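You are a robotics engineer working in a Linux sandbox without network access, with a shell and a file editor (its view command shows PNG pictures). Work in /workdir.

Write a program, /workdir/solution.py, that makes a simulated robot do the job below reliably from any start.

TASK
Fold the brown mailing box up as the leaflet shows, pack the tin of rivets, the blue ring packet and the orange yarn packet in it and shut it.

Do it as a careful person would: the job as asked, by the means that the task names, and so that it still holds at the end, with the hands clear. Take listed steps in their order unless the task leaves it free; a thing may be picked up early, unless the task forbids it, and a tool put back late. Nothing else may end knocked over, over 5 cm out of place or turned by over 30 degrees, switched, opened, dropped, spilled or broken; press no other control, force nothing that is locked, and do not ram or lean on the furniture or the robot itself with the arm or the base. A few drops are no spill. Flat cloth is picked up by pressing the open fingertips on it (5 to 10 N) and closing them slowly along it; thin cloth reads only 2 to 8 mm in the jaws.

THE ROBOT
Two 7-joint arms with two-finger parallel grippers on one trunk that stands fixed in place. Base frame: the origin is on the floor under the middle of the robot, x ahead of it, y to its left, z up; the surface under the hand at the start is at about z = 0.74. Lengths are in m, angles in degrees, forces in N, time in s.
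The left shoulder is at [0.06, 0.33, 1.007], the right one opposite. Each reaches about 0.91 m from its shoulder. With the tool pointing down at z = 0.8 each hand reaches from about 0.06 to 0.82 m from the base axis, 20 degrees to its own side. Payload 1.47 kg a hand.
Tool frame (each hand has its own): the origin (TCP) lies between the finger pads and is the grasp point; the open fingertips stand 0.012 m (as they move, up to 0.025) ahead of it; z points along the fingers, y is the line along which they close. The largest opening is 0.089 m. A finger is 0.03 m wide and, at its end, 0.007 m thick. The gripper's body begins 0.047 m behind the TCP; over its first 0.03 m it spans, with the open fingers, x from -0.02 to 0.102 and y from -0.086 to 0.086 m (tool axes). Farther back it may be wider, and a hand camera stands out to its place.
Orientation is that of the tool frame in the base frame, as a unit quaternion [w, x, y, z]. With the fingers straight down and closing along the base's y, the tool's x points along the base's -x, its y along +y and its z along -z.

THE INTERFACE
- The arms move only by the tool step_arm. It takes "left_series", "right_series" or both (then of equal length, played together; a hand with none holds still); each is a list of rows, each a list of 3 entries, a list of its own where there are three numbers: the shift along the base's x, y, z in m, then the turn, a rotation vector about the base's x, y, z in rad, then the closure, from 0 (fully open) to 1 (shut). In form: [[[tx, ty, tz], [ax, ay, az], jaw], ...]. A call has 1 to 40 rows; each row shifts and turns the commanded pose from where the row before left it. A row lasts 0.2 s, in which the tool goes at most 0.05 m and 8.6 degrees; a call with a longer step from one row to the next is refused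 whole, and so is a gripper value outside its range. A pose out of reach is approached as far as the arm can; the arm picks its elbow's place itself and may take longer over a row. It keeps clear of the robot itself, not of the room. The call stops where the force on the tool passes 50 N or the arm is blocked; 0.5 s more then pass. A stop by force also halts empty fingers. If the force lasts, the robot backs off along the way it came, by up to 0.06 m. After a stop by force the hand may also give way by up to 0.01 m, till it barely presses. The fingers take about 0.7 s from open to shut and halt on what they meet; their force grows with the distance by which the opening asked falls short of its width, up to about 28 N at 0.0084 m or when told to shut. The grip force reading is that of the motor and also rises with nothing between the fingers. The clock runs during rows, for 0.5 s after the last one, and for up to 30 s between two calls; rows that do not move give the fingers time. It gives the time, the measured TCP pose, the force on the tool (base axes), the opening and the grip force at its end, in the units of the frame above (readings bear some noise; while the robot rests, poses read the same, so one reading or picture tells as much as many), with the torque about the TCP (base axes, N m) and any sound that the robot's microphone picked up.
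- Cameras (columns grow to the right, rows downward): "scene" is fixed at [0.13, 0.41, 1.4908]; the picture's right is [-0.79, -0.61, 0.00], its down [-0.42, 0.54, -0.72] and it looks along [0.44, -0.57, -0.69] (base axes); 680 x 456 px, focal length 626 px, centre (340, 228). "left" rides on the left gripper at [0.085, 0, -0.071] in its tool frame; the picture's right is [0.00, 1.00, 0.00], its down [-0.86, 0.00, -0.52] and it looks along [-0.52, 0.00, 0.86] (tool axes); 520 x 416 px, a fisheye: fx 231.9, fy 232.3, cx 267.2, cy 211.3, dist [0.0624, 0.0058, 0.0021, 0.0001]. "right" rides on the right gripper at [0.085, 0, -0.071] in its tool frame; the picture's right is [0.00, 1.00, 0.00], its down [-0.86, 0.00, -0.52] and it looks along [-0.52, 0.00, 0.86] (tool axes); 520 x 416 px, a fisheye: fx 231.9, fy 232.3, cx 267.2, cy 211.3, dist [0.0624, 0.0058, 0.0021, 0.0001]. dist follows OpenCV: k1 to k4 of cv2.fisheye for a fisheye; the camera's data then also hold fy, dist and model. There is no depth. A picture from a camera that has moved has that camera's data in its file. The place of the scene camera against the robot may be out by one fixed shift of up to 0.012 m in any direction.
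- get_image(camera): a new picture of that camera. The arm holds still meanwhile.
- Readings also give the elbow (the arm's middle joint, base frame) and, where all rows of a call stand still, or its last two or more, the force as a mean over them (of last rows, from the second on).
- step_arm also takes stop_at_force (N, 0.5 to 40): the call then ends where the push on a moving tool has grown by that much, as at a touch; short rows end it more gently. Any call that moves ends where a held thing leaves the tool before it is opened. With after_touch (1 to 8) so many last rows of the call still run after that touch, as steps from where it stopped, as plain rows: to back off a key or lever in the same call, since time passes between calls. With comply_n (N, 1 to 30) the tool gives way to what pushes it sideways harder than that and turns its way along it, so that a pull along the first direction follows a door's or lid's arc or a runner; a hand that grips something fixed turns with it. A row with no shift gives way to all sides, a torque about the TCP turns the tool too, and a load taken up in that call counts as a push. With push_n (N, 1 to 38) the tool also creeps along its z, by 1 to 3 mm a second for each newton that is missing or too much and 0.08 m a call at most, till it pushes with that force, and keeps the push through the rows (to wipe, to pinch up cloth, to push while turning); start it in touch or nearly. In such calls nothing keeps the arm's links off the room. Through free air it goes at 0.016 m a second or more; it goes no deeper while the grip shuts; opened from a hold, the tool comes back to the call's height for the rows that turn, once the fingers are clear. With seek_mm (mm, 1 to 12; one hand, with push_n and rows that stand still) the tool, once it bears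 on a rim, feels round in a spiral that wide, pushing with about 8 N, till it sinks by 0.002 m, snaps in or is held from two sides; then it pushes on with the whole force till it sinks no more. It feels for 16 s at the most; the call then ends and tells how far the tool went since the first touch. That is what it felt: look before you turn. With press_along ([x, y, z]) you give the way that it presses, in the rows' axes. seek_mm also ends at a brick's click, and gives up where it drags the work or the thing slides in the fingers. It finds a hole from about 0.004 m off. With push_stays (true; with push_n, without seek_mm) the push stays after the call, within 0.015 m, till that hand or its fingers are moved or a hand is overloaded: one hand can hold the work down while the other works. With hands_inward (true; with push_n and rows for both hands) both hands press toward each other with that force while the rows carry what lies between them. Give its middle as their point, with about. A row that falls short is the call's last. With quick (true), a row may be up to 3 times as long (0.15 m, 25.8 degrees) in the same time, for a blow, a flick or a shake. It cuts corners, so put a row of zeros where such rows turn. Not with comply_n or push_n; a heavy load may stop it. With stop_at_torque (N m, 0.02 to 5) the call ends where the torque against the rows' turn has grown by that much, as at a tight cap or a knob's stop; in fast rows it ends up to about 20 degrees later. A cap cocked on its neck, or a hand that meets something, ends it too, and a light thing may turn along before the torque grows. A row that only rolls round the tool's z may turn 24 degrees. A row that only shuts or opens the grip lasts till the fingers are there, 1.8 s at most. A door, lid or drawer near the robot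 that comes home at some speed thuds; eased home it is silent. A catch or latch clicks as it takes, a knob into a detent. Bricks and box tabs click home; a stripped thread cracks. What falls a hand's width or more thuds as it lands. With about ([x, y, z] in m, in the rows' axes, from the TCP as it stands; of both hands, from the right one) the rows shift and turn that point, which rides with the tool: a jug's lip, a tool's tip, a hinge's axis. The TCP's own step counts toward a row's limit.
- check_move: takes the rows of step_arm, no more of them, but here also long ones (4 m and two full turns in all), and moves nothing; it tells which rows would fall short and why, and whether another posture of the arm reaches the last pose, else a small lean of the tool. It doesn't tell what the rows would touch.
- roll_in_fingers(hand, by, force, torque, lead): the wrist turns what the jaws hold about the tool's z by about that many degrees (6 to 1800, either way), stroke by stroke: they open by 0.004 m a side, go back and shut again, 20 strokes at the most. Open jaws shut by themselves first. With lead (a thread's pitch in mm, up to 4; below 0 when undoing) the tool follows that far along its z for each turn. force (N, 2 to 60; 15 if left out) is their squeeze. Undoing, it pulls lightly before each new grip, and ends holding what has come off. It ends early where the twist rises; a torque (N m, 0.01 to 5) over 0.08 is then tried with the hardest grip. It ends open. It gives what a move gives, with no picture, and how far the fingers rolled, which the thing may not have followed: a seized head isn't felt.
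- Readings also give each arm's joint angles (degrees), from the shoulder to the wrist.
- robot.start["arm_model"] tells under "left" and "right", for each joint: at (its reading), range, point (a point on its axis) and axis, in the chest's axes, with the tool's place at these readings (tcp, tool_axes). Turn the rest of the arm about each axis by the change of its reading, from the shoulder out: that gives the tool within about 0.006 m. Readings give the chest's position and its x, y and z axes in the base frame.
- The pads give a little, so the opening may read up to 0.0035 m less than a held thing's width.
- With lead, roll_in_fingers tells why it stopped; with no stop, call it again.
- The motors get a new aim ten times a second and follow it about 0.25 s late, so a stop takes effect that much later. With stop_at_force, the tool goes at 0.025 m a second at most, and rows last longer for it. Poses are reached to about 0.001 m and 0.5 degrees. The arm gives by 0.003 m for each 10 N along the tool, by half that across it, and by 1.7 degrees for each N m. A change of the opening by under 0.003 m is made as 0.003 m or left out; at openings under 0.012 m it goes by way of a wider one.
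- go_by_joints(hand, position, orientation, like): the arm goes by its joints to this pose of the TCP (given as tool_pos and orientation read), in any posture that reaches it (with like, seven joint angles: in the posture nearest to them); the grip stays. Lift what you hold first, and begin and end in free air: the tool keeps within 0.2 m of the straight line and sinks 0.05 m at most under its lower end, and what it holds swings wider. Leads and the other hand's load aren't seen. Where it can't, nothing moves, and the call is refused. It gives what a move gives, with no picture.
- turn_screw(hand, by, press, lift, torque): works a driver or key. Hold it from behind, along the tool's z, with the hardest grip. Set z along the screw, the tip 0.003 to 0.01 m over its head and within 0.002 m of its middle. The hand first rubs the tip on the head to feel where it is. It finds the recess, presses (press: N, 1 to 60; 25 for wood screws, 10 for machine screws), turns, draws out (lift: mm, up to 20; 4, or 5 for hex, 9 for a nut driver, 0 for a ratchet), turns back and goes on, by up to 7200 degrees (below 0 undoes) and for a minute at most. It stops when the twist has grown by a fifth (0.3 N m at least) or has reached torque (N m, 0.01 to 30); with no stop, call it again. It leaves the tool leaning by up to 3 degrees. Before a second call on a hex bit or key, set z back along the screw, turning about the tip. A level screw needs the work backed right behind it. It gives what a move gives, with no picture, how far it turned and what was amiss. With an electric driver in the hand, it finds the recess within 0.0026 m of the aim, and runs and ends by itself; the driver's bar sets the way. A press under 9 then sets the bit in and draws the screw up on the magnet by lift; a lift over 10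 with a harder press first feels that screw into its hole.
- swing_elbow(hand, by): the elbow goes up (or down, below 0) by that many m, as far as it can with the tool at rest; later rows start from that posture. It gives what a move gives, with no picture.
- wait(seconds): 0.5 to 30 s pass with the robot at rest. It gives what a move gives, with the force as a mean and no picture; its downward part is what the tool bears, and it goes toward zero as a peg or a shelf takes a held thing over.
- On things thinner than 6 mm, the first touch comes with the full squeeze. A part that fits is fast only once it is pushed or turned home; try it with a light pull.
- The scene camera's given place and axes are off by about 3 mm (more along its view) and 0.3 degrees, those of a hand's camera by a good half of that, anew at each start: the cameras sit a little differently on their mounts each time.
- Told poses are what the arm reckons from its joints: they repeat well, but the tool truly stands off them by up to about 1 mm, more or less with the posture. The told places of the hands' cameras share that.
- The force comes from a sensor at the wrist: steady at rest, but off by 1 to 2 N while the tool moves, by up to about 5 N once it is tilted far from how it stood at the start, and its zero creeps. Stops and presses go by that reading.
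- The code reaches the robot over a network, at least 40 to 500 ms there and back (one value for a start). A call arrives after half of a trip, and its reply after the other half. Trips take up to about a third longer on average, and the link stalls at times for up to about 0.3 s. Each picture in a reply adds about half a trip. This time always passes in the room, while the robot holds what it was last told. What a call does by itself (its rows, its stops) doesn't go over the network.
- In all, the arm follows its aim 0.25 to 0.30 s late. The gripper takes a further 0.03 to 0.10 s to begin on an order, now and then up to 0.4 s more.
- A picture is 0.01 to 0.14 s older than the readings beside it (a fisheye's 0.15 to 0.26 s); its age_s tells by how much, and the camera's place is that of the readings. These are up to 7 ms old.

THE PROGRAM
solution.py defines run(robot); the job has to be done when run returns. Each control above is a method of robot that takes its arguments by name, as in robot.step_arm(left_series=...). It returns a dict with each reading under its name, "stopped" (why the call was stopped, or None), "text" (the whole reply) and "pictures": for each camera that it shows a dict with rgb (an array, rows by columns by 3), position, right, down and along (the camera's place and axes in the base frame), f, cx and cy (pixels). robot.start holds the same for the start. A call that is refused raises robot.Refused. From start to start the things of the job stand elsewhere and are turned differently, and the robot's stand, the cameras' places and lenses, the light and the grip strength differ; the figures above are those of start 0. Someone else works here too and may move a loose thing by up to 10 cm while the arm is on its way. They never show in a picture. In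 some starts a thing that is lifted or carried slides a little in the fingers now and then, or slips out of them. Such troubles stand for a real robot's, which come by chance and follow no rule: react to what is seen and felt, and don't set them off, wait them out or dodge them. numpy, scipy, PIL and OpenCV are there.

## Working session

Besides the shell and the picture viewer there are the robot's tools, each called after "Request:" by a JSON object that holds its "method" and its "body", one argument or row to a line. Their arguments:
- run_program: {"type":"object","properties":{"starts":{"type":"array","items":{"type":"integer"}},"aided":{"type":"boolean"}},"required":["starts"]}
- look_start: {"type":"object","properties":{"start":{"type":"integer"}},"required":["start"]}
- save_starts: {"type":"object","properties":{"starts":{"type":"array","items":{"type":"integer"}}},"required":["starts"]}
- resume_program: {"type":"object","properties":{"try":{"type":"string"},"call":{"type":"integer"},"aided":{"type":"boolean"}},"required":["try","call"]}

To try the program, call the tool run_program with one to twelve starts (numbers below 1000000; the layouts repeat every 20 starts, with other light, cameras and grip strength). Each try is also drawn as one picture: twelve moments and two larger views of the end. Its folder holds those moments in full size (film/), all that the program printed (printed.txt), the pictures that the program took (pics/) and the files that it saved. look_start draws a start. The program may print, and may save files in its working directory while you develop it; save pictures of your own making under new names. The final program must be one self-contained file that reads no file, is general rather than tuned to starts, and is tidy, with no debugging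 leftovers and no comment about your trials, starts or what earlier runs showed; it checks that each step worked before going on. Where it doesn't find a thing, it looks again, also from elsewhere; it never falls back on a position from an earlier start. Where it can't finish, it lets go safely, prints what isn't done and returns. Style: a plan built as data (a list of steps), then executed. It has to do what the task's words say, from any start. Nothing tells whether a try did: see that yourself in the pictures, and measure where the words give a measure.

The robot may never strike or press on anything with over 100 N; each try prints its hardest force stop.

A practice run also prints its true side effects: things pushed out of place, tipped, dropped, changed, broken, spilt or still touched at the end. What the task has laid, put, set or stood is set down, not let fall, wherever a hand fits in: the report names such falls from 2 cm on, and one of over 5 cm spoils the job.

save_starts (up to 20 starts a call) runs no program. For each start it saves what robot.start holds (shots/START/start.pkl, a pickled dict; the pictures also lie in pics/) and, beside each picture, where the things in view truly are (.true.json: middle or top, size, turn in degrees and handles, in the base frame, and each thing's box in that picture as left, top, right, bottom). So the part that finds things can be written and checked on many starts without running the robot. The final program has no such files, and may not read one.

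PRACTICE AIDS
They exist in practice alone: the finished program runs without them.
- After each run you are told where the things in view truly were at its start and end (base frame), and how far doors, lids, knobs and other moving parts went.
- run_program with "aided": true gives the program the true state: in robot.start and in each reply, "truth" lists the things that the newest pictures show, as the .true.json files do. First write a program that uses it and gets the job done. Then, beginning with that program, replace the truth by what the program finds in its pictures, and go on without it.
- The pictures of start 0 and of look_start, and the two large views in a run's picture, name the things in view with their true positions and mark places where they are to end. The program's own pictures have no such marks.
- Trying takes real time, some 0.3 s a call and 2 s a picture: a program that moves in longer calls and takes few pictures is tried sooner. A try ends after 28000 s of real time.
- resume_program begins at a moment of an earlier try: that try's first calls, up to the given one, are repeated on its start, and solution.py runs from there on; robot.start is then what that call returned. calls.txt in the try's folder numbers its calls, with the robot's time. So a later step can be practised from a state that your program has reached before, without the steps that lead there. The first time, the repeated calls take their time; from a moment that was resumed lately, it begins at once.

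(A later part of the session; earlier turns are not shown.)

```bash
cd /workdir && cat src/a_geometry.py src/c_hands.py
```

```text
import re
from collections import namedtuple
from contextlib import suppress
from functools import lru_cache

import cv2
import numpy as np
from scipy.spatial.transform import Rotation

# Lengths are in mm and angles in degrees. Heights count from the table's top.
TABLE_Z = 740.0
HANDS = ("left", "right")
OTHER = {"left": "right", "right": "left"}
UP = np.array([0.0, 0.0, 1.0])
WIDEST = 88.8

Pose = namedtuple("Pose", "place axes gap")


class Setback(Exception):
    """A step did not go as meant; it may be tried again."""


# ---------------------------------------------------------------- geometry

def vec(*values):
    return np.array(values, float)


def level(azimuth):
    """The level unit vector at this azimuth."""
    return vec(np.cos(np.radians(azimuth)), np.sin(np.radians(azimuth)), 0)


def turn(axis, angle):
    x, y, z = np.asarray(axis, float) / np.linalg.norm(axis)
    k = np.array([[0, -z, y], [z, 0, -x], [-y, x, 0]])
    return np.eye(3) + np.sin(np.radians(angle)) * k + (1 - np.cos(np.radians(angle))) * k @ k


def wrap(angle):
    return (angle + 180) % 360 - 180


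def from_robot(position):
    return np.asarray(position, float) * 1000 - TABLE_Z * UP


def to_robot(point):
    return [float(v) for v in (point + TABLE_Z * UP) / 1000]


def pointing_down(camera, lean=0, toward=0):
    """Tool axes: fingers down, the camera at one azimuth, the hand leaning toward another."""
    return turn(level(toward + 90), lean) @ turn(UP, camera - 180) @ np.diag([-1.0, 1.0, -1.0])


def tip_reach(gap):
    """How far the fingertips stand ahead of the TCP at this opening."""
    return float(np.interp(gap, (0, 22, 44, 58, 75, 89), (24.3, 24.8, 23.3, 21, 17.2, 12.3)))


def hand_balls(pose):
    """The hand and wrist as rows of x, y, z and radius."""
    gap, tip = pose.gap, tip_reach(pose.gap)
    balls = [(0, 0, -72, 27), (0, 0, -165, 42), (0, 0, -200, 44), (0, 0, -240, 48), (0, 0, -280, 55),
             (90, 0, -80, 22), (65, 0, -103, 9), (48, 0, -115, 9)]
    for s in (-1, 1):
        for x in (-10, 0, 10):
            balls += [(x, s * (gap / 2 + 3), tip - 5, 6)]
            balls += [(0.8 * x, s * (gap / 2 + 6), tip - back, 8) for back in (16, 28)]
        link = np.linspace((0, s * (gap / 2 + 9), tip - 42), (0, s * (44 + 0.36 * gap), -47 - 0.24 * gap), 4)
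        balls += [(*point, 13) for point in link]
        balls += [(0, s * 28, -72, 27), (0, s * 22, -100, 33), (0, s * 16, -130, 37)]
    balls = np.array(balls, float)
    return np.column_stack([pose.place + balls[:, :3] @ pose.axes.T, balls[:, 3]])


# ---------------------------------------------------------------- the box
# Its frame lies under the middle of the floor: y points to the lid, x to the near side.

NEAR, BACK, FAR, FRONT = 0, 90, 180, 270
CARD = 3.0


def symmetric(*half):
    return list(half) + [(-x, y) for x, y in half]


def flipped(outline):
    return [(-x, y) for x, y in outline]


SIDE = [(76.5, -73.5), (121.5, -73.5), (121.5, 73.5), (76.5, 73.5)]
FRONT_EAR = [(80, -73.5), (120, -73.5), (120, -113), (110, -131), (80, -131)]
BACK_EAR = [(80, 73.5), (119, 73.5), (119, 106), (109, 126), (80, 126)]
WING = [(71, 128), (73, 128), (85, 135), (100, 152), (109.5, 168), (109.5, 244), (73, 258), (71, 258)]

# name: (the panel it hangs on, the way it lies from its crease, the crease's offset, its flat outline)
PANELS = {
    "floor": (None, 0, 0, symmetric((76.5, -76.5), (76.5, 76.5))),
    "near side": ("floor", NEAR, 76.5, SIDE),
    "far side": ("floor", FAR, 76.5, flipped(SIDE)),
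    "near front ear": ("near side", FRONT, 73.5, FRONT_EAR),
    "far front ear": ("far side", FRONT, 73.5, flipped(FRONT_EAR)),
    "near back ear": ("near side", BACK, 73.5, BACK_EAR),
    "far back ear": ("far side", BACK, 73.5, flipped(BACK_EAR)),
    "front wall": ("floor", FRONT, 76.5, symmetric((77, -76.5), (77, -121.5))),
    "wall top": ("front wall", FRONT, 121.5, symmetric((74, -121.5), (74, -128))),
    "inner wall": ("wall top", FRONT, 128, symmetric((73.5, -128), (71, -171), (60, -173))),
    "back wall": ("floor", BACK, 76.5, symmetric((77, 76.5), (77, 122))),
    "lid": ("back wall", BACK, 122, symmetric((73, 122), (73, 265.5))),
    "near wing": ("lid", NEAR, 71, WING),
    "far wing": ("lid", FAR, 71, flipped(WING)),
    "flap": ("lid", BACK, 264, symmetric((67, 264), (56.5, 302))),
}
SLABS = {name: np.array([(x, y, z) for x, y in panel[3] for z in (0, CARD)], float)
         for name, panel in PANELS.items()}


@lru_cache(maxsize=4096)
def crease(way, offset, angle):
    """The rigid motion that folds a panel up about its crease."""
    motion = np.eye(4)
    hinge = level(way) * offset + UP * CARD / 2
    motion[:3, :3] = turn(level(way - 90), angle)
    motion[:3, 3] = hinge - motion[:3, :3] @ hinge
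    return motion


def tipped(point, tilt):
    """Where a point of the tray is when the tray is tipped up about the back wall's crease."""
    return (crease(BACK, 76.5, -tilt) @ np.append(point, 1))[:3]


class Box(dict):
    """The box's place (x, y, yaw), the tray's tilt and the angle of each crease."""

    def __missing__(self, key):
        return 0.0

    def but(self, changes):
        return Box({**self, **changes})

    def moved(self, shift, twist):
        return self.but({"x": self["x"] + shift[0], "y": self["y"] + shift[1], "yaw": self["yaw"] + twist})

    @property
    def axes(self):
        return turn(UP, self["yaw"])

    @property
    def origin(self):
        return vec(self["x"], self["y"], 0)

    def world(self, point):
        return self.origin + np.asarray(point, float) @ self.axes.T

    def local(self, point):
        return (point - self.origin) @ self.axes

    def tip(self, point, axes, gap=0.0, offset=(0, 0)):
        """The pose that brings the fingers' end to a point of the box, the tool's axes being these."""
        axes = self.axes @ axes
        return Pose(self.world(point) - axes @ vec(*offset, tip_reach(gap)), axes, gap)

    def pad(self, point, axes, gap, way):
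        """Likewise for the end of the pad that stands this way from the other."""
        return self.tip(point, axes, gap, (0, np.sign(axes[:, 1] @ level(way)) * gap / 2))

    def heel(self, point, axes):
        """Likewise for the corner of the shut fingers that points away from the camera."""
        return self.tip(point, axes, 0.0, (-15, 0))

    def slabs(self):
        """The corners of every panel, in the world."""
        root = np.eye(4)
        root[:3, :3], root[:3, 3] = self.axes, self.origin
        frames = {None: root @ crease(BACK, 76.5, -self["tilt"])}
        corners = []
        for name, (parent, way, offset, _) in PANELS.items():
            angle = self[name] + (self["tilt"] if name == "back wall" else 0)
            frames[name] = frames[parent] @ crease(way, offset, angle)
            corners.append(SLABS[name] @ frames[name][:3, :3].T + frames[name][:3, 3])
        return corners



# ---------------------------------------------------------------- the arms

CLEAR_HEIGHT = 215


class Arm:
    """One arm's joints, to pick a posture with the elbow up and the wrist unflipped."""

    def __init__(self, hand, start):
        model, chest = start["arm_model"][hand], from_robot(start["chest position"])
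        self.side = 1 if hand == "right" else -1
        self.at, self.range, self.axes = (np.array(model[key]) for key in ("at", "range", "axis"))
        self.points = chest + 1000 * np.array(model["point"])
        self.tcp = chest + 1000 * np.array(model["tcp"])
        self.tool = Rotation.from_matrix(np.array(model["tool_axes"]).T).as_matrix()

    def forward(self, angles):
        """The tool's place and axes, and each joint's point and axis."""
        spin, shift, points, axes = np.eye(3), np.zeros(3), [], []
        for point, axis, change in zip(self.points, self.axes, angles - self.at):
            points.append(spin @ point + shift)
            axes.append(spin @ axis)
            spin = spin @ turn(axis, change)
            shift = points[-1] - spin @ point
        return spin @ self.tcp + shift, spin @ self.tool, np.array(points), np.array(axes)

    def solve(self, pose, angles):
        """Joint angles for a pose, found from these, and by how much they miss it."""
        for _ in range(60):
            place, tool, points, axes = self.forward(angles)
            miss = np.r_[pose.place - place, 300 * Rotation.from_matrix(pose.axes @ tool.T).as_rotvec()]
            if np.linalg.norm(miss) < 0.2:
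                break
            slope = np.vstack([np.cross(axes, place - points).T, 300 * axes.T])
            change = np.degrees(slope.T @ np.linalg.solve(slope @ slope.T + 100 * np.eye(6), miss))
            angles = np.clip(angles + change * min(1, 15 / np.abs(change).max()), *self.range.T)
        return angles, np.linalg.norm(miss)

    def posture(self, pose):
        swing = self.side * self.span(pose.place - 250 * pose.axes[:, 2])[1]
        found = [self.solve(pose, vec(swing, 10, 0, 90, 0, 80, roll)) for roll in (-120, 0, 120)]
        return min(found, key=lambda f: 100 * f[1] + np.abs(f[0]) @ vec(0, 0, 1, 0, 0.5, 0, 0.2))[0]

    def span(self, point):
        """A point's level distance from the shoulder, and its azimuth."""
        x, y, _ = point - self.points[0]
        return np.hypot(x, y), np.degrees(np.arctan2(y, x))

    def reaching(self, points):
        """Tool axes for these points of the table: the camera away from the shoulder, leaning back if it is far."""
        distance, away = max(map(self.span, points))
        return pointing_down(away, np.clip((distance - 620) / 7, 0, 35), away + 180)

    def overhead(self, pose):
        """A pose raised to a clear height, and drawn toward the shoulder if it would stretch the arm there."""
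        pose = raised(pose)
        while self.span(pose.place)[0] > 550 and self.posture(pose)[3] < 40:
            pose = moved(pose, -15 * level(self.span(pose.place)[1]))
        return pose


def relative(start, end):
    """The shift and the rotation vector from one pose to another."""
    return end.place - start.place, Rotation.from_matrix(end.axes @ start.axes.T).as_rotvec()


def moved(pose, shift):
    return pose._replace(place=pose.place + shift)


def raised(pose, height=CLEAR_HEIGHT):
    return moved(pose, UP * max(0, height - pose.place[2]))


def row(start, end):
    shift, spin = relative(start, end)
    return [(shift / 1000).tolist(), spin.tolist(), float(np.clip(1 - end.gap / WIDEST, 0, 1))]


def in_steps(start, stops, step, swing):
    """Stops (each a pose by hand) with as many poses between as keep each row short."""
    frames = []
    for stop in stops:
        moves = {hand: relative(start[hand], stop[hand]) for hand in stop}
        count = int(np.ceil(max(max(np.linalg.norm(shift) / step, np.degrees(np.linalg.norm(spin)) / swing, 1)
                                for shift, spin in moves.values())))
        for share in np.arange(1, count + 1) / count:
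            frames.append({hand: Pose(start[hand].place + share * shift,
                                      Rotation.from_rotvec(share * spin).as_matrix() @ start[hand].axes,
                                      stop[hand].gap) for hand, (shift, spin) in moves.items()})
        start = stop
    return frames


class Hands:
    """Both hands: where they are aimed, and what they feel and see."""

    def __init__(self, robot):
        self.robot, self.reading = robot, robot.start
        self.arms = {hand: Arm(hand, robot.start) for hand in HANDS}
        self.aim = {hand: self.pose(hand) for hand in HANDS}
        self.zero = {hand: np.zeros(3) for hand in HANDS}
        self.mounting = {hand: np.zeros(6) for hand in HANDS}
        self.heard = ""

    def pose(self, hand):
        w, x, y, z = self.reading[f"{hand}_orientation"]
        return Pose(from_robot(self.reading[f"{hand}_tool_pos"]), Rotation.from_quat([x, y, z, w]).as_matrix(),
                    1000 * self.reading[f"{hand}_finger_gap"])

    def force(self, hand):
        return vec(*self.reading[f"{hand}_wrist_force"]) - self.zero[hand]

    def grips(self, hand):
        return self.pose(hand).gap > self.aim[hand].gap + 5

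    def tare(self, hand):
        self.zero[hand] = vec(*self.reading[f"{hand}_wrist_force"])

    def wait(self, seconds):
        self.reading = self.robot.wait(seconds=seconds)

    def shot(self, hand):
        picture = self.robot.get_image(camera=hand)["pictures"][hand]
        return Shot(picture, self.mounting[hand], np.vstack([hand_balls(self.pose(each)) for each in HANDS]))

    def jump(self, hand, pose):
        """Go to a pose in free air by the joints, into a good posture."""
        x, y, z, w = Rotation.from_matrix(pose.axes).as_quat().tolist()
        self.reading = self.robot.go_by_joints(hand=hand, position=to_robot(pose.place), orientation=[w, x, y, z],
                                               like=self.arms[hand].posture(pose).tolist())
        self.aim[hand] = self.pose(hand)._replace(gap=self.aim[hand].gap)

    def move(self, step=45, swing=8, still=0, touch=None, **ways):
        """Take either hand or both through lists of poses. Tells whether a touch of that force ended it."""
        stops = [dict(zip(ways, poses)) for poses in zip(*ways.values())]
        frames = in_steps(self.aim, stops + stops[-1:] * still, step, swing)
        options = {"stop_at_force": touch} if touch else {}
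        while frames:
            batch = frames[:40]
            series = {f"{hand}_series": [row(a[hand], b[hand]) for a, b in zip([self.aim] + batch, batch)]
                      for hand in batch[0]}
            self.reading = self.robot.step_arm(**series, **options)
            self.heard += " ".join(re.findall("heard.*", self.reading["text"]))
            stopped, meant = self.reading["stopped"], {**self.aim, **batch[-1]}
            if not stopped and "out of reach" not in self.reading["text"]:
                self.aim, frames = meant, frames[40:]
                continue
            self.aim = {hand: self.pose(hand)._replace(gap=meant[hand].gap) for hand in HANDS}
            if stopped and "left the tool" in stopped:
                rest = frames[int(re.search(r"row (\d+)", stopped)[1]) - 1:]
                frames = in_steps(self.aim, [{**meant, **frame} for frame in rest], step, swing)
            elif stopped and touch and "limit" not in stopped and "blocked" not in stopped:
                return True
            else:
                raise Setback(stopped or "a pose was out of reach")
        return False

    def go(self, hand, *poses, **options):
        return self.move(**{hand: poses}, **options)

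    def ease(self, hand, pose):
        """Go gently to a pose that should be free, and take the force there as zero."""
        if self.go(hand, pose, touch=6, still=2):
            raise Setback("a hand met something on its way down")
        self.tare(hand)

    def bearing(self, hand, force, give, shift=0.0):
        """The pose, shifted so, at which a hand that gives by so many mm a newton would feel this force."""
        return moved(self.aim[hand], shift + (self.force(hand) - force) * give)

    def above(self, **poses):
        """Rise, and go to high over these poses."""
        for stop in (self.aim, {**self.aim, **poses}):
            self.move(still=1, **{hand: [self.arms[hand].overhead(pose)] for hand, pose in stop.items()})
```

```bash
cd /workdir && cat src/b_vision.py; cat src/dev.py; cat t22.py t23.py sum.sh ed.py
```

```text
# ---------------------------------------------------------------- seeing

PLACE = ("x", "y", "yaw")


def project(picture, eye, axes, points):
    """Pixels of world points in a hand camera's fisheye picture."""
    x, y, z = np.moveaxis((points - eye) @ axes, -1, 0)
    radius = np.maximum(np.hypot(x, y), 1e-9)
    theta = np.arctan2(radius, z)
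    scale = theta * np.polyval([*picture["dist"][::-1], 1], theta ** 2) / radius
    return np.stack([picture["cx"] + picture["f"] * x * scale,
                     picture["cy"] + picture["fy"] * y * scale], -1).astype(np.float32)


def remounted(eye, axes, error):
    """A camera's place and axes after a shift and a turn in its own axes."""
    return eye + axes @ error[:3], axes @ Rotation.from_rotvec(np.radians(error[3:])).as_matrix()


class Shot:
    """A hand camera's picture, balanced to a grey table, and where the robot doesn't hide it."""

    def __init__(self, picture, error, balls):
        self.picture = picture
        told = np.column_stack([picture[axis] for axis in ("right", "down", "along")])
        self.eye, self.axes = remounted(from_robot(picture["position"]), told, error)
        rgb = cv2.GaussianBlur(picture["rgb"].astype(np.float32), (0, 0), 0.6) + 4
        rows, columns = np.indices(rgb.shape[:2])
        self.clear = ((np.hypot(columns - picture["cx"], rows - picture["cy"]) < 255) & (rows < 335)).astype(np.uint8)
        spans = np.linalg.norm(balls[:, :3] - self.eye, axis=1)
        for ball, span, pixel in zip(balls, spans, self.pixels(balls[:, :3])):
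            if ball[3] < 0.3 * span or span > 130:
                radius = picture["f"] * np.arcsin(min(1.0, (1.1 * ball[3] + 2) / span))
                cv2.circle(self.clear, (int(pixel[0]), int(pixel[1])), int(radius), 0, -1)
        seen = rgb[self.clear > 0]
        seen = seen[seen.min(1) > 0.6 * np.median(seen.min(1))]
        warmth = np.log(seen[:, 0] / seen[:, 2])
        grey = np.percentile(seen[np.abs(warmth - np.percentile(warmth, 20)) < 0.08], 70, axis=0)
        self.rgb, self.white = (rgb / grey).astype(np.float32), 249 / grey

    def pixels(self, points):
        return project(self.picture, self.eye, self.axes, points)


class Chart:
    """A shot laid out on a level plane, as a map seen from above."""

    def __init__(self, shot, low, high, step, height=0.0):
        self.shot, self.low, self.step, self.height = shot, np.asarray(low, float)[:2], step, height
        x, y = np.meshgrid(np.arange(low[0], high[0], step), np.arange(low[1], high[1], step))
        self.points = np.dstack([x, y, np.full_like(x, height)])
        pixels = shot.pixels(self.points)
        self.rgb = cv2.remap(shot.rgb, pixels, None, cv2.INTER_LINEAR, borderValue=(1, 1, 1))
        self.seen = cv2.remap(shot.clear, pixels, None, cv2.INTER_NEAREST) > 0
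        self.warmth = np.log(self.rgb[..., 0] / self.rgb[..., 2])
        self.trust = (np.clip((self.rgb[..., 0] - 0.1) / 0.1, 0, 1) * self.seen).astype(np.float32)
        self.brown = np.clip((self.warmth - 0.28) / 0.16, -1, 1) * self.trust
        self.detail = ((shot.eye[2] - height) ** 2 / ((self.points - shot.eye) ** 2).sum(2)).astype(np.float32)

    def cover(self, solids):
        """What convex solids hide of the plane from the camera, as a mask from 0 to 1."""
        mask, eye = np.zeros(self.seen.shape, np.uint8), self.shot.eye
        for solid in solids:
            stretch = (eye[2] - self.height) / np.maximum(eye[2] - solid[:, 2:], 20)
            pixels = (eye[:2] + (solid[:, :2] - eye[:2]) * stretch - self.low) / self.step
            cv2.fillConvexPoly(mask, cv2.convexHull((pixels * 16).astype(np.int32)), 255, cv2.LINE_AA, 4)
        return mask.astype(np.float32) / 255

    def misfit(self, solids, blur):
        """How much more or less brown there is than these solids would make."""
        excess = (self.brown - self.trust * (2 * self.cover(solids) - 1)) * self.detail
        return cv2.GaussianBlur(excess, (0, 0), blur / self.step).ravel() * self.step * np.sqrt(blur / 60)


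def charts_round(box, shots, margin, step):
    charts, corners = [], np.vstack(box.slabs())
    for shot in shots:
        stretch = shot.eye[2] / np.maximum(shot.eye[2] - corners[:, 2:], 0.4 * shot.eye[2])
        shadow = shot.eye[:2] + (corners[:, :2] - shot.eye[:2]) * stretch
        charts.append(Chart(shot, shadow.min(0) - margin, shadow.max(0) + margin, step))
    return charts


def least_misfit(misfit, start, spread, rounds):
    """The values near these, by about their spread, that make a misfit least (Gauss-Newton)."""
    change, units = np.zeros(len(start)), np.eye(len(start))
    for _ in range(rounds):
        values = start + change * spread
        slope = np.array([misfit(values + unit * spread / 2) - misfit(values - unit * spread / 2) for unit in units])
        change -= np.linalg.solve(slope @ slope.T + units, slope @ misfit(values) + change)
    return start + change * spread


def fit(box, charts, creases, blur):
    """The box with its place and these creases changed to suit the pictures."""
    names = (*PLACE, *creases)

    def misfit(values):
        slabs = box.but(dict(zip(names, values))).slabs()
        return np.concatenate([chart.misfit(slabs, blur) for chart in charts])

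    spread = blur * vec(1.5, 1.5, 0.5, *[3] * len(creases))
    return box.but(dict(zip(names, least_misfit(misfit, vec(*(box[name] for name in names)), spread, 4))))


def mounting_errors(box, shots):
    """How each camera sits on its hand, from its shots of the flat blank out of several directions."""
    charts = {hand: charts_round(box, shots[hand], 25, 1.5) for hand in HANDS}

    def misfit(values):
        slabs, parts = box.but(dict(zip(PLACE, values))).slabs(), []
        for hand, error in zip(HANDS, values[3:].reshape(2, 6)):
            for chart in charts[hand]:
                shot = chart.shot
                eye, axes = remounted(shot.eye, shot.axes, error)
                parts.append(chart.misfit([shot.eye + (slab - eye) @ axes @ shot.axes.T for slab in slabs], 3))
        return np.concatenate(parts)

    start = vec(*(box[name] for name in PLACE), *np.zeros(12))
    values = least_misfit(misfit, start, vec(4, 4, 1, *[2, 2, 2.5, 0.3, 0.3, 0.3] * 2), 4)
    return dict(zip(HANDS, values[3:].reshape(2, 6)))


def scan(box, charts, name):
    """The box with that angle of a crease which suits the pictures best; in doubt, the one it has."""
    def merit(guess):
        brown = sum(np.vdot(chart.cover(guess.slabs()), chart.brown) * chart.step ** 2 for chart in charts)
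        return brown - 4 * abs(guess[name] - box[name])

    return max([box] + [box.but({name: float(angle)}) for angle in range(0, 121, 6)], key=merit)


def agreement(box, charts):
    """The share of the outline's rim that is brown within and not brown without."""
    good = total = 0.0
    for chart in charts:
        inside = (chart.cover(box.slabs()) > 0.5).astype(np.uint8)
        for side, sign in ((inside, 1), (1 - inside, -1)):
            depth = cv2.distanceTransform(side, cv2.DIST_L2, 3) * chart.step
            rim = chart.brown[(depth > 3) & (depth < 9)] * sign
            good, total = good + (rim > 0.2).sum(), total + (np.abs(rim) > 0.2).sum()
    return good / total if total * charts[0].step ** 2 > 3000 else 0.0


def search(box, shots, yaws):
    """The place on the whole table that suits a box of this shape best."""
    step, half = 4.0, 340
    charts = [Chart(shot, (-150, -1050), (1200, 750), step) for shot in shots]
    brown = sum(chart.brown for chart in charts) / np.maximum(sum(chart.seen for chart in charts), 1)
    stencil = Chart(shots[0], box.origin - half, box.origin + half, step)
    best = (-np.inf, box)
    for yaw in yaws:
        inside = stencil.cover(box.but({"yaw": yaw}).slabs())
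        rim = cv2.dilate(inside, np.ones((11, 11))) - inside
        match = cv2.matchTemplate(brown.astype(np.float32), inside - 2 * rim, cv2.TM_CCORR)
        _, value, _, corner = cv2.minMaxLoc(match)
        x, y = charts[0].low + np.array(corner) * step + half
        if value > best[0]:
            best = (value, box.but({"x": x, "y": y, "yaw": yaw}))
    return best[1]


def table_edge(shots, beyond):
    """The x of the table's front edge, short of a place that is on the table."""
    xs, steps = np.arange(100.0, beyond, 4), []
    for shot in shots:
        chart = Chart(shot, (xs[0], -450), (beyond, 350), 4)
        light = np.where(chart.seen & (np.abs(chart.warmth) < 0.3), np.log(chart.rgb.mean(2)), np.nan)
        steps.append(light[:, 6:] - light[:, :-6])
    steps = np.vstack(steps)
    known = np.isfinite(steps).sum(0)
    if known.max() < 40:
        raise Setback("the table's edge is not in view")
    rising = ((steps > 0.15).sum(0) > 0.6 * known) & (known >= 40)
    return xs[3:-3][rising].max() if rising.any() else xs[3:-3][known >= 40].min()


def clutter(box, shots, edge):
    """Points of the coloured things that lie on the table to the left of the box."""
    points = []
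    for shot in shots:
        chart = Chart(shot, (edge, box["y"]), (edge + 500, 450), 4)
        coloured = chart.seen & (np.abs(chart.warmth) > 0.45) & (chart.rgb.max(2) > 0.25)
        own = cv2.dilate(chart.cover(box.slabs()), np.ones((7, 7))) > 0
        others = cv2.morphologyEx((coloured & ~own).astype(np.uint8), cv2.MORPH_OPEN, np.ones((3, 3)))
        points.append(chart.points[others > 0][:, :2])
    return np.vstack(points)



# The colours are told by differences of linear light, which glare leaves as they are.

def yellow(r, g, b):
    return (np.abs(r - g) < 0.7 * (g - b)) & (g - b > 0.4 * np.minimum(g, 1.5) + 0.02)


def blue(r, g, b):
    return (b - r > 0.3 * np.minimum(b, 1) + 0.02) & (b - g > 0.2 * np.minimum(b, 1))


def orange(r, g, b):
    strength = (r - g) * ((r - g > 1.7 * (g - b)) & (r - g < 8 * (g - b)))
    return (strength > max(0.7, 0.45 * strength.max())) | ((strength > 0) & (b < 0.085 * r))


# size and patch are the sides of an item and of its coloured part, which is seen at height above its foot.
Item = namedtuple("Item", "name size patch height colour")
TIN = Item("tin of rivets", (47, 47), (32, 32), 17, yellow)
BLUE = Item("blue ring packet", (52, 40), (52, 40), 9, blue)
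ORANGE = Item("orange yarn packet", (48, 42), (48, 42), 9, orange)
ITEMS = (TIN, BLUE, ORANGE)
BOARD = 6

Sighting = namedtuple("Sighting", "place yaw misfit")


def patches(chart, colour):
    """The outlines of a colour's patches, taking in more and more of the glare that they border on."""
    light = chart.rgb ** 2.2
    coloured = colour(*cv2.split(light)) & chart.seen
    for glare in (np.inf, chart.shot.white ** 2.2, 1.7, 1.4, 1.15, 0.95):
        count, labels = cv2.connectedComponents((coloured | (light > glare).any(2)).astype(np.uint8))
        tinted = np.bincount(labels[coloured], minlength=count) > 0.05 * np.bincount(labels.ravel())
        mask = tinted[labels].astype(np.uint8)
        for operation, width in ((cv2.MORPH_CLOSE, 17), (cv2.MORPH_OPEN, 9)):
            disc = cv2.getStructuringElement(cv2.MORPH_ELLIPSE, (int(width / chart.step) | 1,) * 2)
            mask = cv2.morphologyEx(mask, operation, disc)
        yield from cv2.findContours(mask, cv2.RETR_EXTERNAL, cv2.CHAIN_APPROX_SIMPLE)[0]


def sight(item, shots, middle, reach):
    """The best match for an item within reach of a point, with the azimuth of its long side, or None."""
    found, step = [], 1.0 if reach < 150 else 2.0
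    for shot in shots:
        chart = Chart(shot, middle - reach, middle + reach, step, BOARD + item.height)
        for outline in patches(chart, item.colour):
            centre, sides, yaw = cv2.minAreaRect(outline)
            place = vec(*(chart.low + step * np.array(centre)), 0)
            raggedness = 1 - cv2.contourArea(outline) / max(np.prod(sides), 1)
            for quarter in (0, 90):
                # A packet's side adds to its patch toward the camera.
                slant = [abs((shot.eye - place) @ level(yaw + quarter + way)) / shot.eye[2] for way in (0, 90)]
                expected = np.array(item.patch) + 2 * (17 - item.height) * np.array(slant)
                misfit = np.abs(step * (np.roll(sides, quarter // 90) + 1) / expected - 1).max()
                found.append(Sighting(place, yaw + quarter, misfit + raggedness))
    return min((each for each in found if each.misfit < 0.42), key=lambda each: each.misfit, default=None)


# ======================= DEV HOOKS (never in the final file)
import pickle, glob, copy, builtins, time, traceback
np.set_printoptions(suppress=True, linewidth=220, precision=1)
def log(*a):
    with open('log.txt','a') as f: builtins.print(*a,file=f)
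print=log
TN={'near side':'right side','far side':'left side','near front ear':'right front ear','far front ear':'left front ear','near back ear':'right back ear','far back ear':'left back ear','front wall':'front wall','wall top':'wall top','inner wall':'inner wall','back wall':'back wall','lid':'lid','near wing':'right lid wing','far wing':'left lid wing','flap':'lid flap'}
AB=lambda n:n if n in('lid','flap','tilt') else ''.join(w[0] for w in n.split())
PIV={'right side':(76.5,0),'left side':(-76.5,0),'front wall':(0,-76.5),'back wall':(0,76.5)}
class Spy:
    def __init__(s,robot,n=0): s._r=robot; s.n=n; s.start=robot.start; s.Refused=robot.Refused; s.T={}; s.reset(); s.job=None; s.trace=False; s.last=None
    def reset(s): s.j6=[999,999]; s.j5=[0,0]; s.cl=999; s.F=[0,0]; s.j7=[0,0]; s.j4=[999,999]
    def __getattr__(s,k):
        f=getattr(s._r,k)
        def g(**kw):
            s.n+=1; r=f(**kw); s.last=r if k!='get_image' else s.last
            for t in r.get('truth') or []: s.T[t['name']]=t
            for i,h in enumerate(HANDS):
                q=r.get(h+'_joint angles')
                if q: s.j6[i]=min(s.j6[i],q[5]); s.j5[i]=max(s.j5[i],abs(q[4])); s.j7[i]=max(s.j7[i],abs(q[6])); s.j4[i]=min(s.j4[i],q[3]); s.F[i]=max(s.F[i],np.linalg.norm(r[h+'_wrist_force']))
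            x=[l[:200] for l in r.get('text','').split('\n') if ('heard' in l or 'stopped' in l or 'reach' in l) and not l.startswith('stops so far') and 'as much as was asked' not in l]
            if x: log('    @%d'%s.n,x)
            if s.trace and k in('step_arm','wait'): s.state('   @%d'%s.n,True)
            return r
        return g
    def true_box(s):
        b=s.T.get('brown mailing box')
        if not b: return None
        out=Box({n:s.T['brown mailing box '+m]['now'] for n,m in TN.items() if 'now' in s.T.get('brown mailing box '+m,{})})
        yaw=b['yaw']; tilt=b['tilt']; c=np.array(b['centre'])*1000
        a,d=s.T.get('brown mailing box right side'),s.T.get('brown mailing box left side')
        if a and d:
            v=np.array(a['pivot'])-d['pivot']; y2=np.degrees(np.arctan2(v[1],v[0]))
            if abs(wrap(y2-yaw))<1: yaw=yaw+wrap(y2-yaw)/2
        o=c-turn(UP,yaw)@tipped((0,0,1.5),tilt)
        out.update(x=o[0],y=o[1],yaw=yaw,tilt=tilt); out['back wall']=out['back wall']-tilt
        return out
    def state(s,tag,hands=False):
        t=s.true_box(); b=s.job.box; o=''
        if hands:
            for h in HANDS:
                H=s.job.hands; H.reading=s.last; p=H.pose(h); tip=b.local(p.place+p.axes[:,2]*tip_reach(p.gap))
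                if tip[2]<190: o+='%s%s g%.0f F%s '%(h[0],np.round(tip),p.gap,H.force(h)@b.axes)+(str(vec(*s.last[h+'_joint angles'])) if h in JOINTS else '')
        if t:
            o+='err%s %.1f '%(b.local(t.origin)[:2],wrap(t['yaw']-b['yaw']))
            o+=' '.join(('%s=%.1f' if hands else '%s=%.0f')%(AB(n),t[n])+('/%.0f'%b[n] if not hands and abs(b[n]-t[n])>4 else '') for n in (SHOW if hands and SHOW else list(TN)+['tilt']) if (abs(t[n])>1.5 or abs(b[n])>4) and (hands or not (b[n]==90 and abs(t[n]-90)<2.5)))
            o+=''.join(' %s%s'%(i.name[0],np.round(t.local(from_robot(s.T[i.name]['centre']))).astype(int)) for i in ITEMS if i.name in s.T and np.abs(t.local(from_robot(s.T[i.name]['centre']))).max()<100)
        else: o+=' '.join('%s=%.0f'%(AB(n),b[n]) for n in list(TN)+['tilt'] if abs(b[n])>1 and b[n]!=90)
        log(tag,o)
_in_steps=in_steps
def in_steps(start,stops,step,swing):
    fr=_in_steps(start,stops,step,swing)
    for f in fr:
        A,B=(hand_balls({**start,**f}[h]) for h in HANDS)
        SPY.cl=min(SPY.cl,(np.linalg.norm(A[:,None,:3]-B[None,:,:3],axis=2)-A[:,3][:,None]-B[:,3][None]).min())
    return fr
_move=Hands.move
def split(self,step=45,swing=8,still=0,touch=None,**ways):
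    n=len(next(iter(ways.values())))
    if not (SPY.trace and SPLIT) or touch or n<2: return _move(self,step,swing,still,touch,**ways)
    for k in range(n): _move(self,step,swing,still if k==n-1 else 0,None,**{h:[w[k]] for h,w in ways.items()})
Hands.move=split; SPLIT=True
_agreement=agreement
def agreement(box,charts):
    a=_agreement(box,charts); SPY.agree.append(round(float(a),2))
    SPY.looks.append((SPY.n,dict(box),dict(SPY.true_box() or {}),[(c.shot.picture,c.shot.clear,SPY.job.hands.mounting[h].copy()) for c,h in zip(charts,HANDS)])); return a
_me=mounting_errors
def mounting_errors(box,shots):
    t0=time.time(); e=_me(box,shots); log('   mount',{h:np.round(v,2).tolist() for h,v in e.items()},'%.0fs'%(time.time()-t0))
    pickle.dump((dict(box),dict(SPY.true_box() or {}),{h:[(s.picture,s.clear) for s in v] for h,v in shots.items()}),open('calib.pkl','wb')); return e
_sight=sight
def sight(item,shots,middle,reach):
    r=_sight(item,shots,middle,reach); t=SPY.T.get(item.name)
    SPY.sights.append((SPY.n,item.name,middle,reach,t,[(s.picture,np.packbits(s.clear),s.eye,s.axes) for s in shots]))
    o='none' if r is None else '%s y%.0f m%.2f'%(np.round(r.place[:2]),r.yaw%180,r.misfit)
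    if t and r: o+=' err%s z%.0f y%.0f t%.0f'%(np.array(t['centre'][:2])*1000-r.place[:2],t['centre'][2]*1000-740,t['yaw']%180,t['tilt'])
    if VERBOSE or r is None or (t and np.abs(np.array(t['centre'][:2])*1000-r.place[:2]).max()>6): log('      see',item.name[:4],reach,o)
    return r
VERBOSE=False; SHOW=None; JOINTS=()
def run(robot):
    global SPY
    first=0; SPY=Spy(robot); SPY.agree=[]; SPY.looks=[]; SPY.sights=[]
    if RESUME:
        m,first=min(((pickle.load(open('/workdir/runs/%s/marks.pkl'%r,'rb'))[k],k) for r,k in RESUME),key=lambda c:abs(c[0]['reading']['time']-robot.start['time']))
        SPY.n=m['n']; SPY.T=m['T']; SPY.start={**m['reading'],**robot.start,'arm_model':m['arms'],'chest position':[0,0,1.0068]}
    job=Job(SPY); SPY.job=job; SPY.last=SPY.start; marks={}
    if RESUME:
        job.hands.aim={h:Pose(*a) for h,a in m['aim'].items()}; job.box=Box(m['box'])
        for k,v in m['rest'].items(): setattr(job,k,v)
        job.hands.mounting=m['mount']; job.shots=[Shot(p,m['mount'][k],np.vstack([hand_balls(job.hands.pose(h)) for h in HANDS])) for p,k in zip(m['shots'],HANDS)]
    try:
        for number,step in list(enumerate(PLAN))[first:LAST+1]:
            marks[number]=copy.deepcopy(dict(n=SPY.n,mount=job.hands.mounting,T=SPY.T,arms=SPY.start['arm_model'],reading={k:v for k,v in job.hands.reading.items() if k!='pictures'},aim={h:tuple(a) for h,a in job.hands.aim.items()},box=dict(job.box),shots=[s.picture for s in job.shots],rest={k:v for k,v in vars(job).items() if k not in('hands','box','shots')}))
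            pickle.dump(marks,open('marks.pkl','wb'))
            SPY.reset(); SPY.agree=[]; SPY.trace=number in TRACE; n0=SPY.n
            ok=carry_out(job,step); SPY.trace=False
            SPY.state('%d %s @%d t%.0f [%.0f %.0f %.0f] ag%s cl%.0f F%.0f/%.0f j4 %.0f/%.0f j5 %.0f/%.0f j6 %.0f/%.0f j7 %.0f/%.0f |'%(number,step.name[-16:],n0,job.hands.reading['time'],job.box['x'],job.box['y'],job.box['yaw'],SPY.agree,SPY.cl,*SPY.F,*SPY.j4,*SPY.j5,*SPY.j6,*SPY.j7))
            if not ok: log('GAVE UP'); break
        else:
            marks[number+1]=copy.deepcopy(dict(n=SPY.n,mount=job.hands.mounting,T=SPY.T,arms=SPY.start['arm_model'],reading={k:v for k,v in job.hands.reading.items() if k!='pictures'},aim={h:tuple(a) for h,a in job.hands.aim.items()},box=dict(job.box),shots=[s.picture for s in job.shots],rest={k:v for k,v in vars(job).items() if k not in('hands','box','shots')}))
            pickle.dump(marks,open('marks.pkl','wb')); log('END @%d'%SPY.n)
    except Exception: log(traceback.format_exc())
    pickle.dump(SPY.looks,open('looks.pkl','wb')); pickle.dump(SPY.sights,open('sights.pkl','wb'))
_co=carry_out
def carry_out(job,step):
    ok=_co(job,step)
    if CREEP and step.name=='shut the lid':
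        for _ in range(2):
            job.hands.wait(30); job.hands.shot('left'); job.hands.shot('right'); t=SPY.true_box(); log('   creep',[round(t[n],1) for n in('back wall','lid','flap')])
    return ok
CREEP=False
_drag=drag
def drag(job,goal):
    b=job.box; log('    drag from [%.0f %.0f %.1f] to [%.0f %.0f %.0f]'%(b['x'],b['y'],b['yaw'],goal['x'],goal['y'],goal['yaw']))
    try: _drag(job,goal)
    except Setback as e: log('     drag:',e); raise
import re,glob,sys,numpy as np,collections
a,b=297.7,351.2
m=lambda j:a+b-np.sqrt(a*a+b*b+2*a*b*np.cos(np.radians(max(j,23)-23)))
R=collections.defaultdict(list)
for pre in sys.argv[1:]:
  for f in glob.glob('runs/%s_*/log.txt'%pre):
    for l in open(f):
        x=re.match(r'(\d+) .*@\d+ t\d+ \[(.*?)\].* cl(-?\d+) F(\d+)/(\d+) j4 (-?\d+)/(-?\d+) j5 (\d+)/(\d+) j6 (-?\d+)/(-?\d+) j7 (\d+)/(\d+)',l)
        if x: R[int(x[1])].append((f[5:-8].replace('_start','.'),x[2],*map(int,x.groups()[2:])))
for k in sorted(R):
    v=R[k]; L=sorted(v,key=lambda r:r[5])[:4]; r=min(v,key=lambda r:r[6])
    print('%2d'%k,'L',' '.join('%s:%.0f'%(l[0][4:],m(l[5])) for l in L),'| R %s:%.0f'%(r[0][4:],m(r[6])),'| cl',min(x[2] for x in v),'F',max(x[3] for x in v),max(x[4] for x in v),'j5',max(x[7] for x in v),max(x[8] for x in v),'j6',min(x[9] for x in v),min(x[10] for x in v),'j7',max(x[11] for x in v),max(x[12] for x in v))
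exec(open('/workdir/src/a_geometry.py').read())
box=Box(x=500,y=-100,yaw=180)
def cl(l,r):
    A,B=hand_balls(l),hand_balls(r); D=np.linalg.norm(A[:,None,:3]-B[None,:,:3],axis=2)-A[:,3][:,None]-B[:,3][None]
    i,j=np.unravel_index(D.argmin(),D.shape); return '%3.0f(z%3.0f)'%(D.min(),A[i,2])
for spot,lean,la in (((0,168),17,202),((-10,168),17,202),((-20,168),17,202),((0,163),17,202),((0,168),17,207),((-10,168),17,206)):
    l=box.tip((*spot,3),pointing_down(FRONT,lean,FRONT))
    print(spot,lean,la,[cl(l,box.tip((x,la,z),pointing_down(BACK,5,NEAR),65)) for x,z in ((86,64),(76,3),(70,20),(62,31),(52,38),(42,40))],[cl(l,box.tip((x,226,z),pointing_down(BACK,12,NEAR),63)) for x,z in ((40,35),(14,19))])
#!/bin/sh
# sum.sh N : only troubles and the last step of the last N runs
for d in $(ls -d /workdir/runs/*|sort -V|tail -${1:-1}); do echo "== $(basename $d)"; grep -v -e mount -e '^   @' -e 'click, click' -e 'left the tool' $d/log.txt | awk '/^[0-9]+ /{last=$0; if(p){print; last=""}; p=0; next} /^END|^GAVE/{if(last)print last; print; next} {print; p=1}' | sed -e 's/ j4.*|/ |/' -e 's/  */ /g' -e 's/(the readings are.*//' | cut -c1-${2:-200}; done
def sub(p,*pairs):
    p='/workdir/src/'+p; s=open(p).read()
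    for a,b in pairs:
        assert a in s,a
        s=s.replace(a,b)
    open(p,'w').write(s)
```

```bash
cd /workdir && ls runs | tail -22; cut -c1-220 runs/063_start84/log.txt | grep -v mount | head -60; python t22.py 060 063
```

```text
060_start39
061_start27
062_start40
062_start41
062_start42
062_start43
062_start44
062_start45
062_start46
062_start47
062_start48
062_start49
062_start50
062_start51
063_start44
063_start49
063_start50
063_start51
063_start55
063_start57
063_start64
063_start84
0 find the blank @0 t14 [669 -262 188] ag[1.0] cl326 F0/1 j4 121/119 j5 11/35 j6 62/63 j7 158/145 | err[ 4.4 -0.4] -0.3 
      see tin  420 [522.  33.] y50 m0.25 err[-5.5 -0.6] z14 y140 t0
      see blue 420 [573.  93.] y140 m0.10 err[-4.4  0.3] z14 y140 t0
      see oran 420 [620. 154.] y139 m0.20 err[-1.  -1.3] z14 y140 t0
    drag from [669 -262 187.6] to [556 -262 180]
    drag from [579 -260 191.2] to [556 -230 180]
    drag from [557 -234 184.0] to [556 -230 180]
1 ank within reach @8 t82 [556 -232 182] ag[0.99, 0.97, 0.93] cl90 F6/7 j4 53/74 j5 31/7 j6 28/33 j7 58/17 | err[3.4 0.3] -0.1 
2 rate the cameras @39 t110 [554 -233 182] ag[0.96, 0.96, 0.98, 1.0] cl114 F0/0 j4 63/109 j5 21/1 j6 80/66 j7 135/95 | err[ 0.9 -1.3] -0.2 
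   @56 err[ 0.9 -1.3] -0.2 
   @57 err[ 0.9 -1.3] -0.2 
   @58 l[  1. -18.  60.] g0 F[-0.  -0.1  0. ] err[ 0.9 -1.3] -0.2 
   @59 l[  0. -18.   8.] g0 F[ 0.1 -0.2  0.8] err[ 0.9 -1.3] -0.2 
   @60 l[  0. -18.   8.] g0 F[ 1.1 -1.2  4.1] err[-0.1 -0.2] -0.2 
   @61 l[  0. -18.   8.] g0 F[ 1.9 -2.5  9.7] err[-0.1 -0.2] -0.2 
   @62 l[ -0. -17.   8.] g0 F[ 2.8 -3.5 15.1] err[-0.1 -0.2] 0.0 
   @63 l[ -0. -17.   8.] g0 F[ 2.6 -3.4 17.6] err[-0.1 -0.2] 0.0 
   @64 l[ -0. -17.   8.] g0 F[ 1.7 -1.  18.5] err[-0.1 -0.2] 0.0 
   @65 l[ -0. -17.   8.] g0 F[ 1.8 -0.9 18.4] r[98. 12. 63.] g62 F[-0.1  0.   0.1] err[-0.1 -0.2] 0.0 
   @66 l[ -0. -17.   8.] g0 F[ 1.9 -1.  18.5] r[98. 11. 11.] g62 F[-0.  -0.2  0.1] err[-0.1 -0.2] 0.0 
   @67 l[ -0. -17.   8.] g0 F[ 1.3 -0.4 18. ] r[89. 11.  3.] g64 F[ 8.1 -0.3  5.9] err[-0.1 -0.2] 0.0 
   @68 l[ -0. -17.   8.] g0 F[-1.9 -0.5 20.3] r[89. 11.  3.] g64 F[ 8.4 -0.1  6.2] err[-0.1 -0.2] 0.0 
   @69 l[ -1. -17.   8.] g0 F[-6.1  1.9 20.5] r[88. 12.  3.] g64 F[12.2 -0.8  1.6] err[-1.1 -0.2] 0.0 
   @70 l[ -1. -17.   8.] g0 F[-7.1  0.5 21.6] r[87. 12.  6.] g64 F[13.2  0.6 -0.6] err[-1.1 -0.2] 0.0 ns=4.8
   @71 l[ -1. -18.   8.] g0 F[-8.6  0.4 22.3] r[85. 12. 14.] g65 F[14.8  0.7 -0.8] err[-1.1 -0.2] 0.7 ns=14.9
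   @72 l[ -1. -18.   8.] g0 F[-9.1 -0.3 24. ] r[82. 12. 22.] g65 F[15.5  0.7  1.9] err[-1.1 -0.2] 0.7 ns=25.4
   @73 l[ -1. -18.   8.] g0 F[-10.4   0.5  23.8] r[78. 12. 28.] g65 F[14.3 -0.9  4. ] err[-1.1 -0.2] 0.7 ns=35.1
   @74 l[ -1. -18.   8.] g0 F[-10.    0.1  24.9] r[72. 12. 35.] g65 F[13.8  1.6  7.8] err[-1.1 -0.2] 0.7 ns=46.7
   @75 l[ -1. -17.   8.] g0 F[-5.5 -3.1 25.5] r[99. 12. 24.] g62 F[ 0.   0.1 -0.1] err[-1.1 -0.2] 0.7 ns=20.4
   @76 l[ -1. -17.   8.] g0 F[-5.8 -2.4 24.7] r[84. 35. 14.] g63 F[3.1 0.7 0.2] err[-1.1 -0.2] 0.9 ns=20.6
   @77 l[ -1. -17.   8.] g0 F[-6.3 -2.2 24.4] r[23. 35. 38.] g63 F[2.8 0.2 2.7] err[-1.1 -0.2] 0.9 ns=126.0
   @78 l[ -1. -17.   8.] g0 F[-5.6 -2.3 25. ] r[23. 35. 38.] g63 F[2.1 0.6 2.6] err[-1.1 -0.2] 0.9 ns=126.7
   @79 l[ -1. -17.   8.] g0 F[-5.1 -2.6 25.4] r[73. 35. 34.] g62 F[0.1 0.2 0.3] err[-1.1 -0.2] 0.9 ns=74.4
   @80 l[ -1. -17.   8.] g0 F[-5.9 -1.2 24. ] r[101.  35. 119.] g62 F[ 0.2 -0.3 -0.2] err[-1.1 -0.2] 0.9 ns=74.4
   @81 err[ 5.8 -2.5] 1.1 ns=74.2
   @82 err[ 5.8 -2.5] 1.1 ns=74.2
3 up the near side @55 t164 [550 -233 183] ag[1.0] cl23 F27/15 j4 64/110 j5 12/24 j6 32/1 j7 132/116 | err[ 1.6 -1.7] -0.2 ns=74
4  up the far side @84 t217 [549 -229 183] ag[1.0] cl25 F28/15 j4 64/46 j5 12/12 j6 33/50 j7 133/90 | err[ 0.8 -1.1] -0.1 ns=74 fs=73
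5 in the back ears @113 t270 [551 -230 183] ag[0.97] cl56 F17/1 j4 68/82 j5 13/11 j6 34/28 j7 132/90 | err[ 2.  -1.7] 0.3 ns=70 fs=67/72 nbe=90 fbe=89
6 n the front ears @136 t319 [551 -230 183] ag[0.99] cl71 F1/20 j4 53/111 j5 30/44 j6 16/44 j7 120/73 | err[ 1.4 -1.4] 0.1 ns=71 fs=69 nfe=78/74 ffe=78 nbe=90 fbe=89
7 p the front wall @159 t371 [549 -228 183] ag[0.98] cl12 F16/28 j4 59/111 j5 10/46 j6 22/42 j7 50/73 | err[ 2.  -2.2] 0.4 ns=71 fs=69 nfe=78/74 ffe=78 nbe=90 fbe=89 fw=48 wt=3/19 iw=24/0
      see tin  420 [517.  32.] y49 m0.25 err[0.1 0.2] z14 y140 t0
      see blue 420 [569.  95.] y140 m0.12 err[ 0.5 -2. ] z14 y140 t0
      see oran 420 [619. 154.] y140 m0.19 err[-0.1 -0.9] z14 y140 t0
    drag from [549 -228 182.6] to [531 -166 180]
8 ont within reach @188 t396 [536 -170 181] ag[0.97] cl87 F5/8 j4 59/109 j5 25/13 j6 28/32 j7 49/12 | err[2.3 0. ] 0.3 ns=71 fs=69 nfe=78/74 ffe=78 nbe=90 fbe=89 fw=47/52 wt=3/19 iw=24/0
    @217 ['stopped in row 4 (left hand): the held thing left the tool; the commanded pose is now the measured one']
    @219 ['stopped in row 4 (left hand): the held thing left the tool; the commanded pose is now the measured one']
    @235 ['heard: click, click']
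9 nd lock its tabs @199 t478 [536 -171 180] ag[1.0] cl14 F3/27 j4 55/115 j5 12/54 j6 33/28 j7 128/99 | err[ 1.1 -2.5] 0.1 nbe=88 fbe=89 fw=89/84
      see tin  420 [517.  31.] y45 m0.22 err[-0.  1.] z14 y140 t0
      see blue 420 [569.  94.] y141 m0.12 err[ 0.  -1.4] z14 y140 t0
      see oran 420 [620. 153.] y140 m0.16 err[-0.6 -0.3] z14 y140 t0
    drag from [536 -171 179.9] to [531 -127 180]
10 lid within reach @244 t501 [535 -128 180] ag[0.99] cl87 F5/9 j4 68/115 j5 20/9 j6 37/32 j7 42/10 | err[ 2.  -1.7] 0.0 nbe=88 fbe=89 fw=89/84
11 se the back wall @255 t544 [537 -129 180] ag[0.98] cl69 F10/19 j4 34/114 j5 25/43 j6 30/42 j7 138/73 | err[1.  0.1] -0.5 nbe=89 fbe=88 fw=89/84 tilt=40
   @275 err[1.  0.1] -0.5 ns=89.2 tilt=40.0
   @276 err[1.  0.1] -0.5 ns=89.2 tilt=40.0
    @277 ['left hand out of reach, approached as far as the arm can: row 4 (row 4: the arm is stretched; short by 0.011 m and 0.0 degrees)']
   @277 l[  3. 164.  70.] g0 F[0.1 0.  0. ] err[1.  0.1] -0.5 ns=89.2 tilt=40.0
 0 L 39:213 29:217 27:217 31:217 | R 49:110 | cl 144 F 1 1 j5 30 46 j6 62 62 j7 170 176
 1 L 84:22 64:22 57:23 24:25 | R 24:63 | cl 64 F 8 13 j5 31 10 j6 26 22 j7 58 35
 2 L 84:39 64:41 24:43 44:43 | R 24:173 | cl 113 F 1 1 j5 22 8 j6 66 64 j7 139 104
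 3 L 84:41 24:43 64:43 44:45 | R 24:173 | cl 20 F 29 22 j5 32 53 j6 12 -2 j7 135 160
 4 L 84:41 24:45 64:45 44:47 | R 20:7 | cl 24 F 31 16 j5 31 17 j6 12 38 j7 136 112
 5 L 24:45 84:49 64:49 44:53 | R 20:78 | cl 53 F 19 1 j5 30 16 j6 14 26 j7 135 117
 6 L 20:11 84:22 64:23 24:30 | R 20:177 | cl 66 F 2 22 j5 30 56 j6 14 26 j7 153 94
 7 L 84:32 24:33 64:35 44:37 | R 20:177 | cl 8 F 17 31 j5 58 58 j6 13 26 j7 54 94
 8 L 24:32 84:32 44:33 64:35 | R 44:165 | cl 86 F 5 8 j5 30 13 j6 28 31 j7 52 12
 9 L 84:25 20:27 57:27 33:28 | R 20:169 | cl 14 F 6 29 j5 29 68 j6 19 17 j7 137 113
10 L 33:41 57:43 25:49 24:49 | R 20:177 | cl 72 F 7 11 j5 25 19 j6 28 24 j7 50 33
11 L 84:3 64:6 44:7 24:9 | R 20:189 | cl 67 F 15 23 j5 38 52 j6 18 31 j7 148 89
12 L 84:0 64:0 24:0 44:0 | R 20:189 | cl 13 F 28 18 j5 15 86 j6 29 -5 j7 146 142
13 L 64:1 24:4 44:5 57:6 | R 64:47 | cl 18 F 29 17 j5 16 39 j6 30 35 j7 146 117
14 L 24:10 44:11 64:12 20:17 | R 64:151 | cl 19 F 30 17 j5 15 64 j6 28 27 j7 148 53
15 L 64:65 24:68 44:70 20:86 | R 20:189 | cl 146 F 4 2 j5 15 42 j6 30 60 j7 139 42
16 L 64:10 24:15 20:19 44:19 | R 20:189 | cl 94 F 3 2 j5 15 41 j6 22 60 j7 120 42
17 L 64:43 24:45 44:49 20:68 | R 20:189 | cl 96 F 2 2 j5 20 41 j6 24 60 j7 128 41
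18 L 39:19 64:49 24:53 44:53 | R 20:192 | cl 136 F 2 2 j5 17 41 j6 24 60 j7 150 40
19 L 24:113 64:113 44:116 20:130 | R 44:154 | cl 96 F 4 9 j5 52 39 j6 15 32 j7 109 132
```

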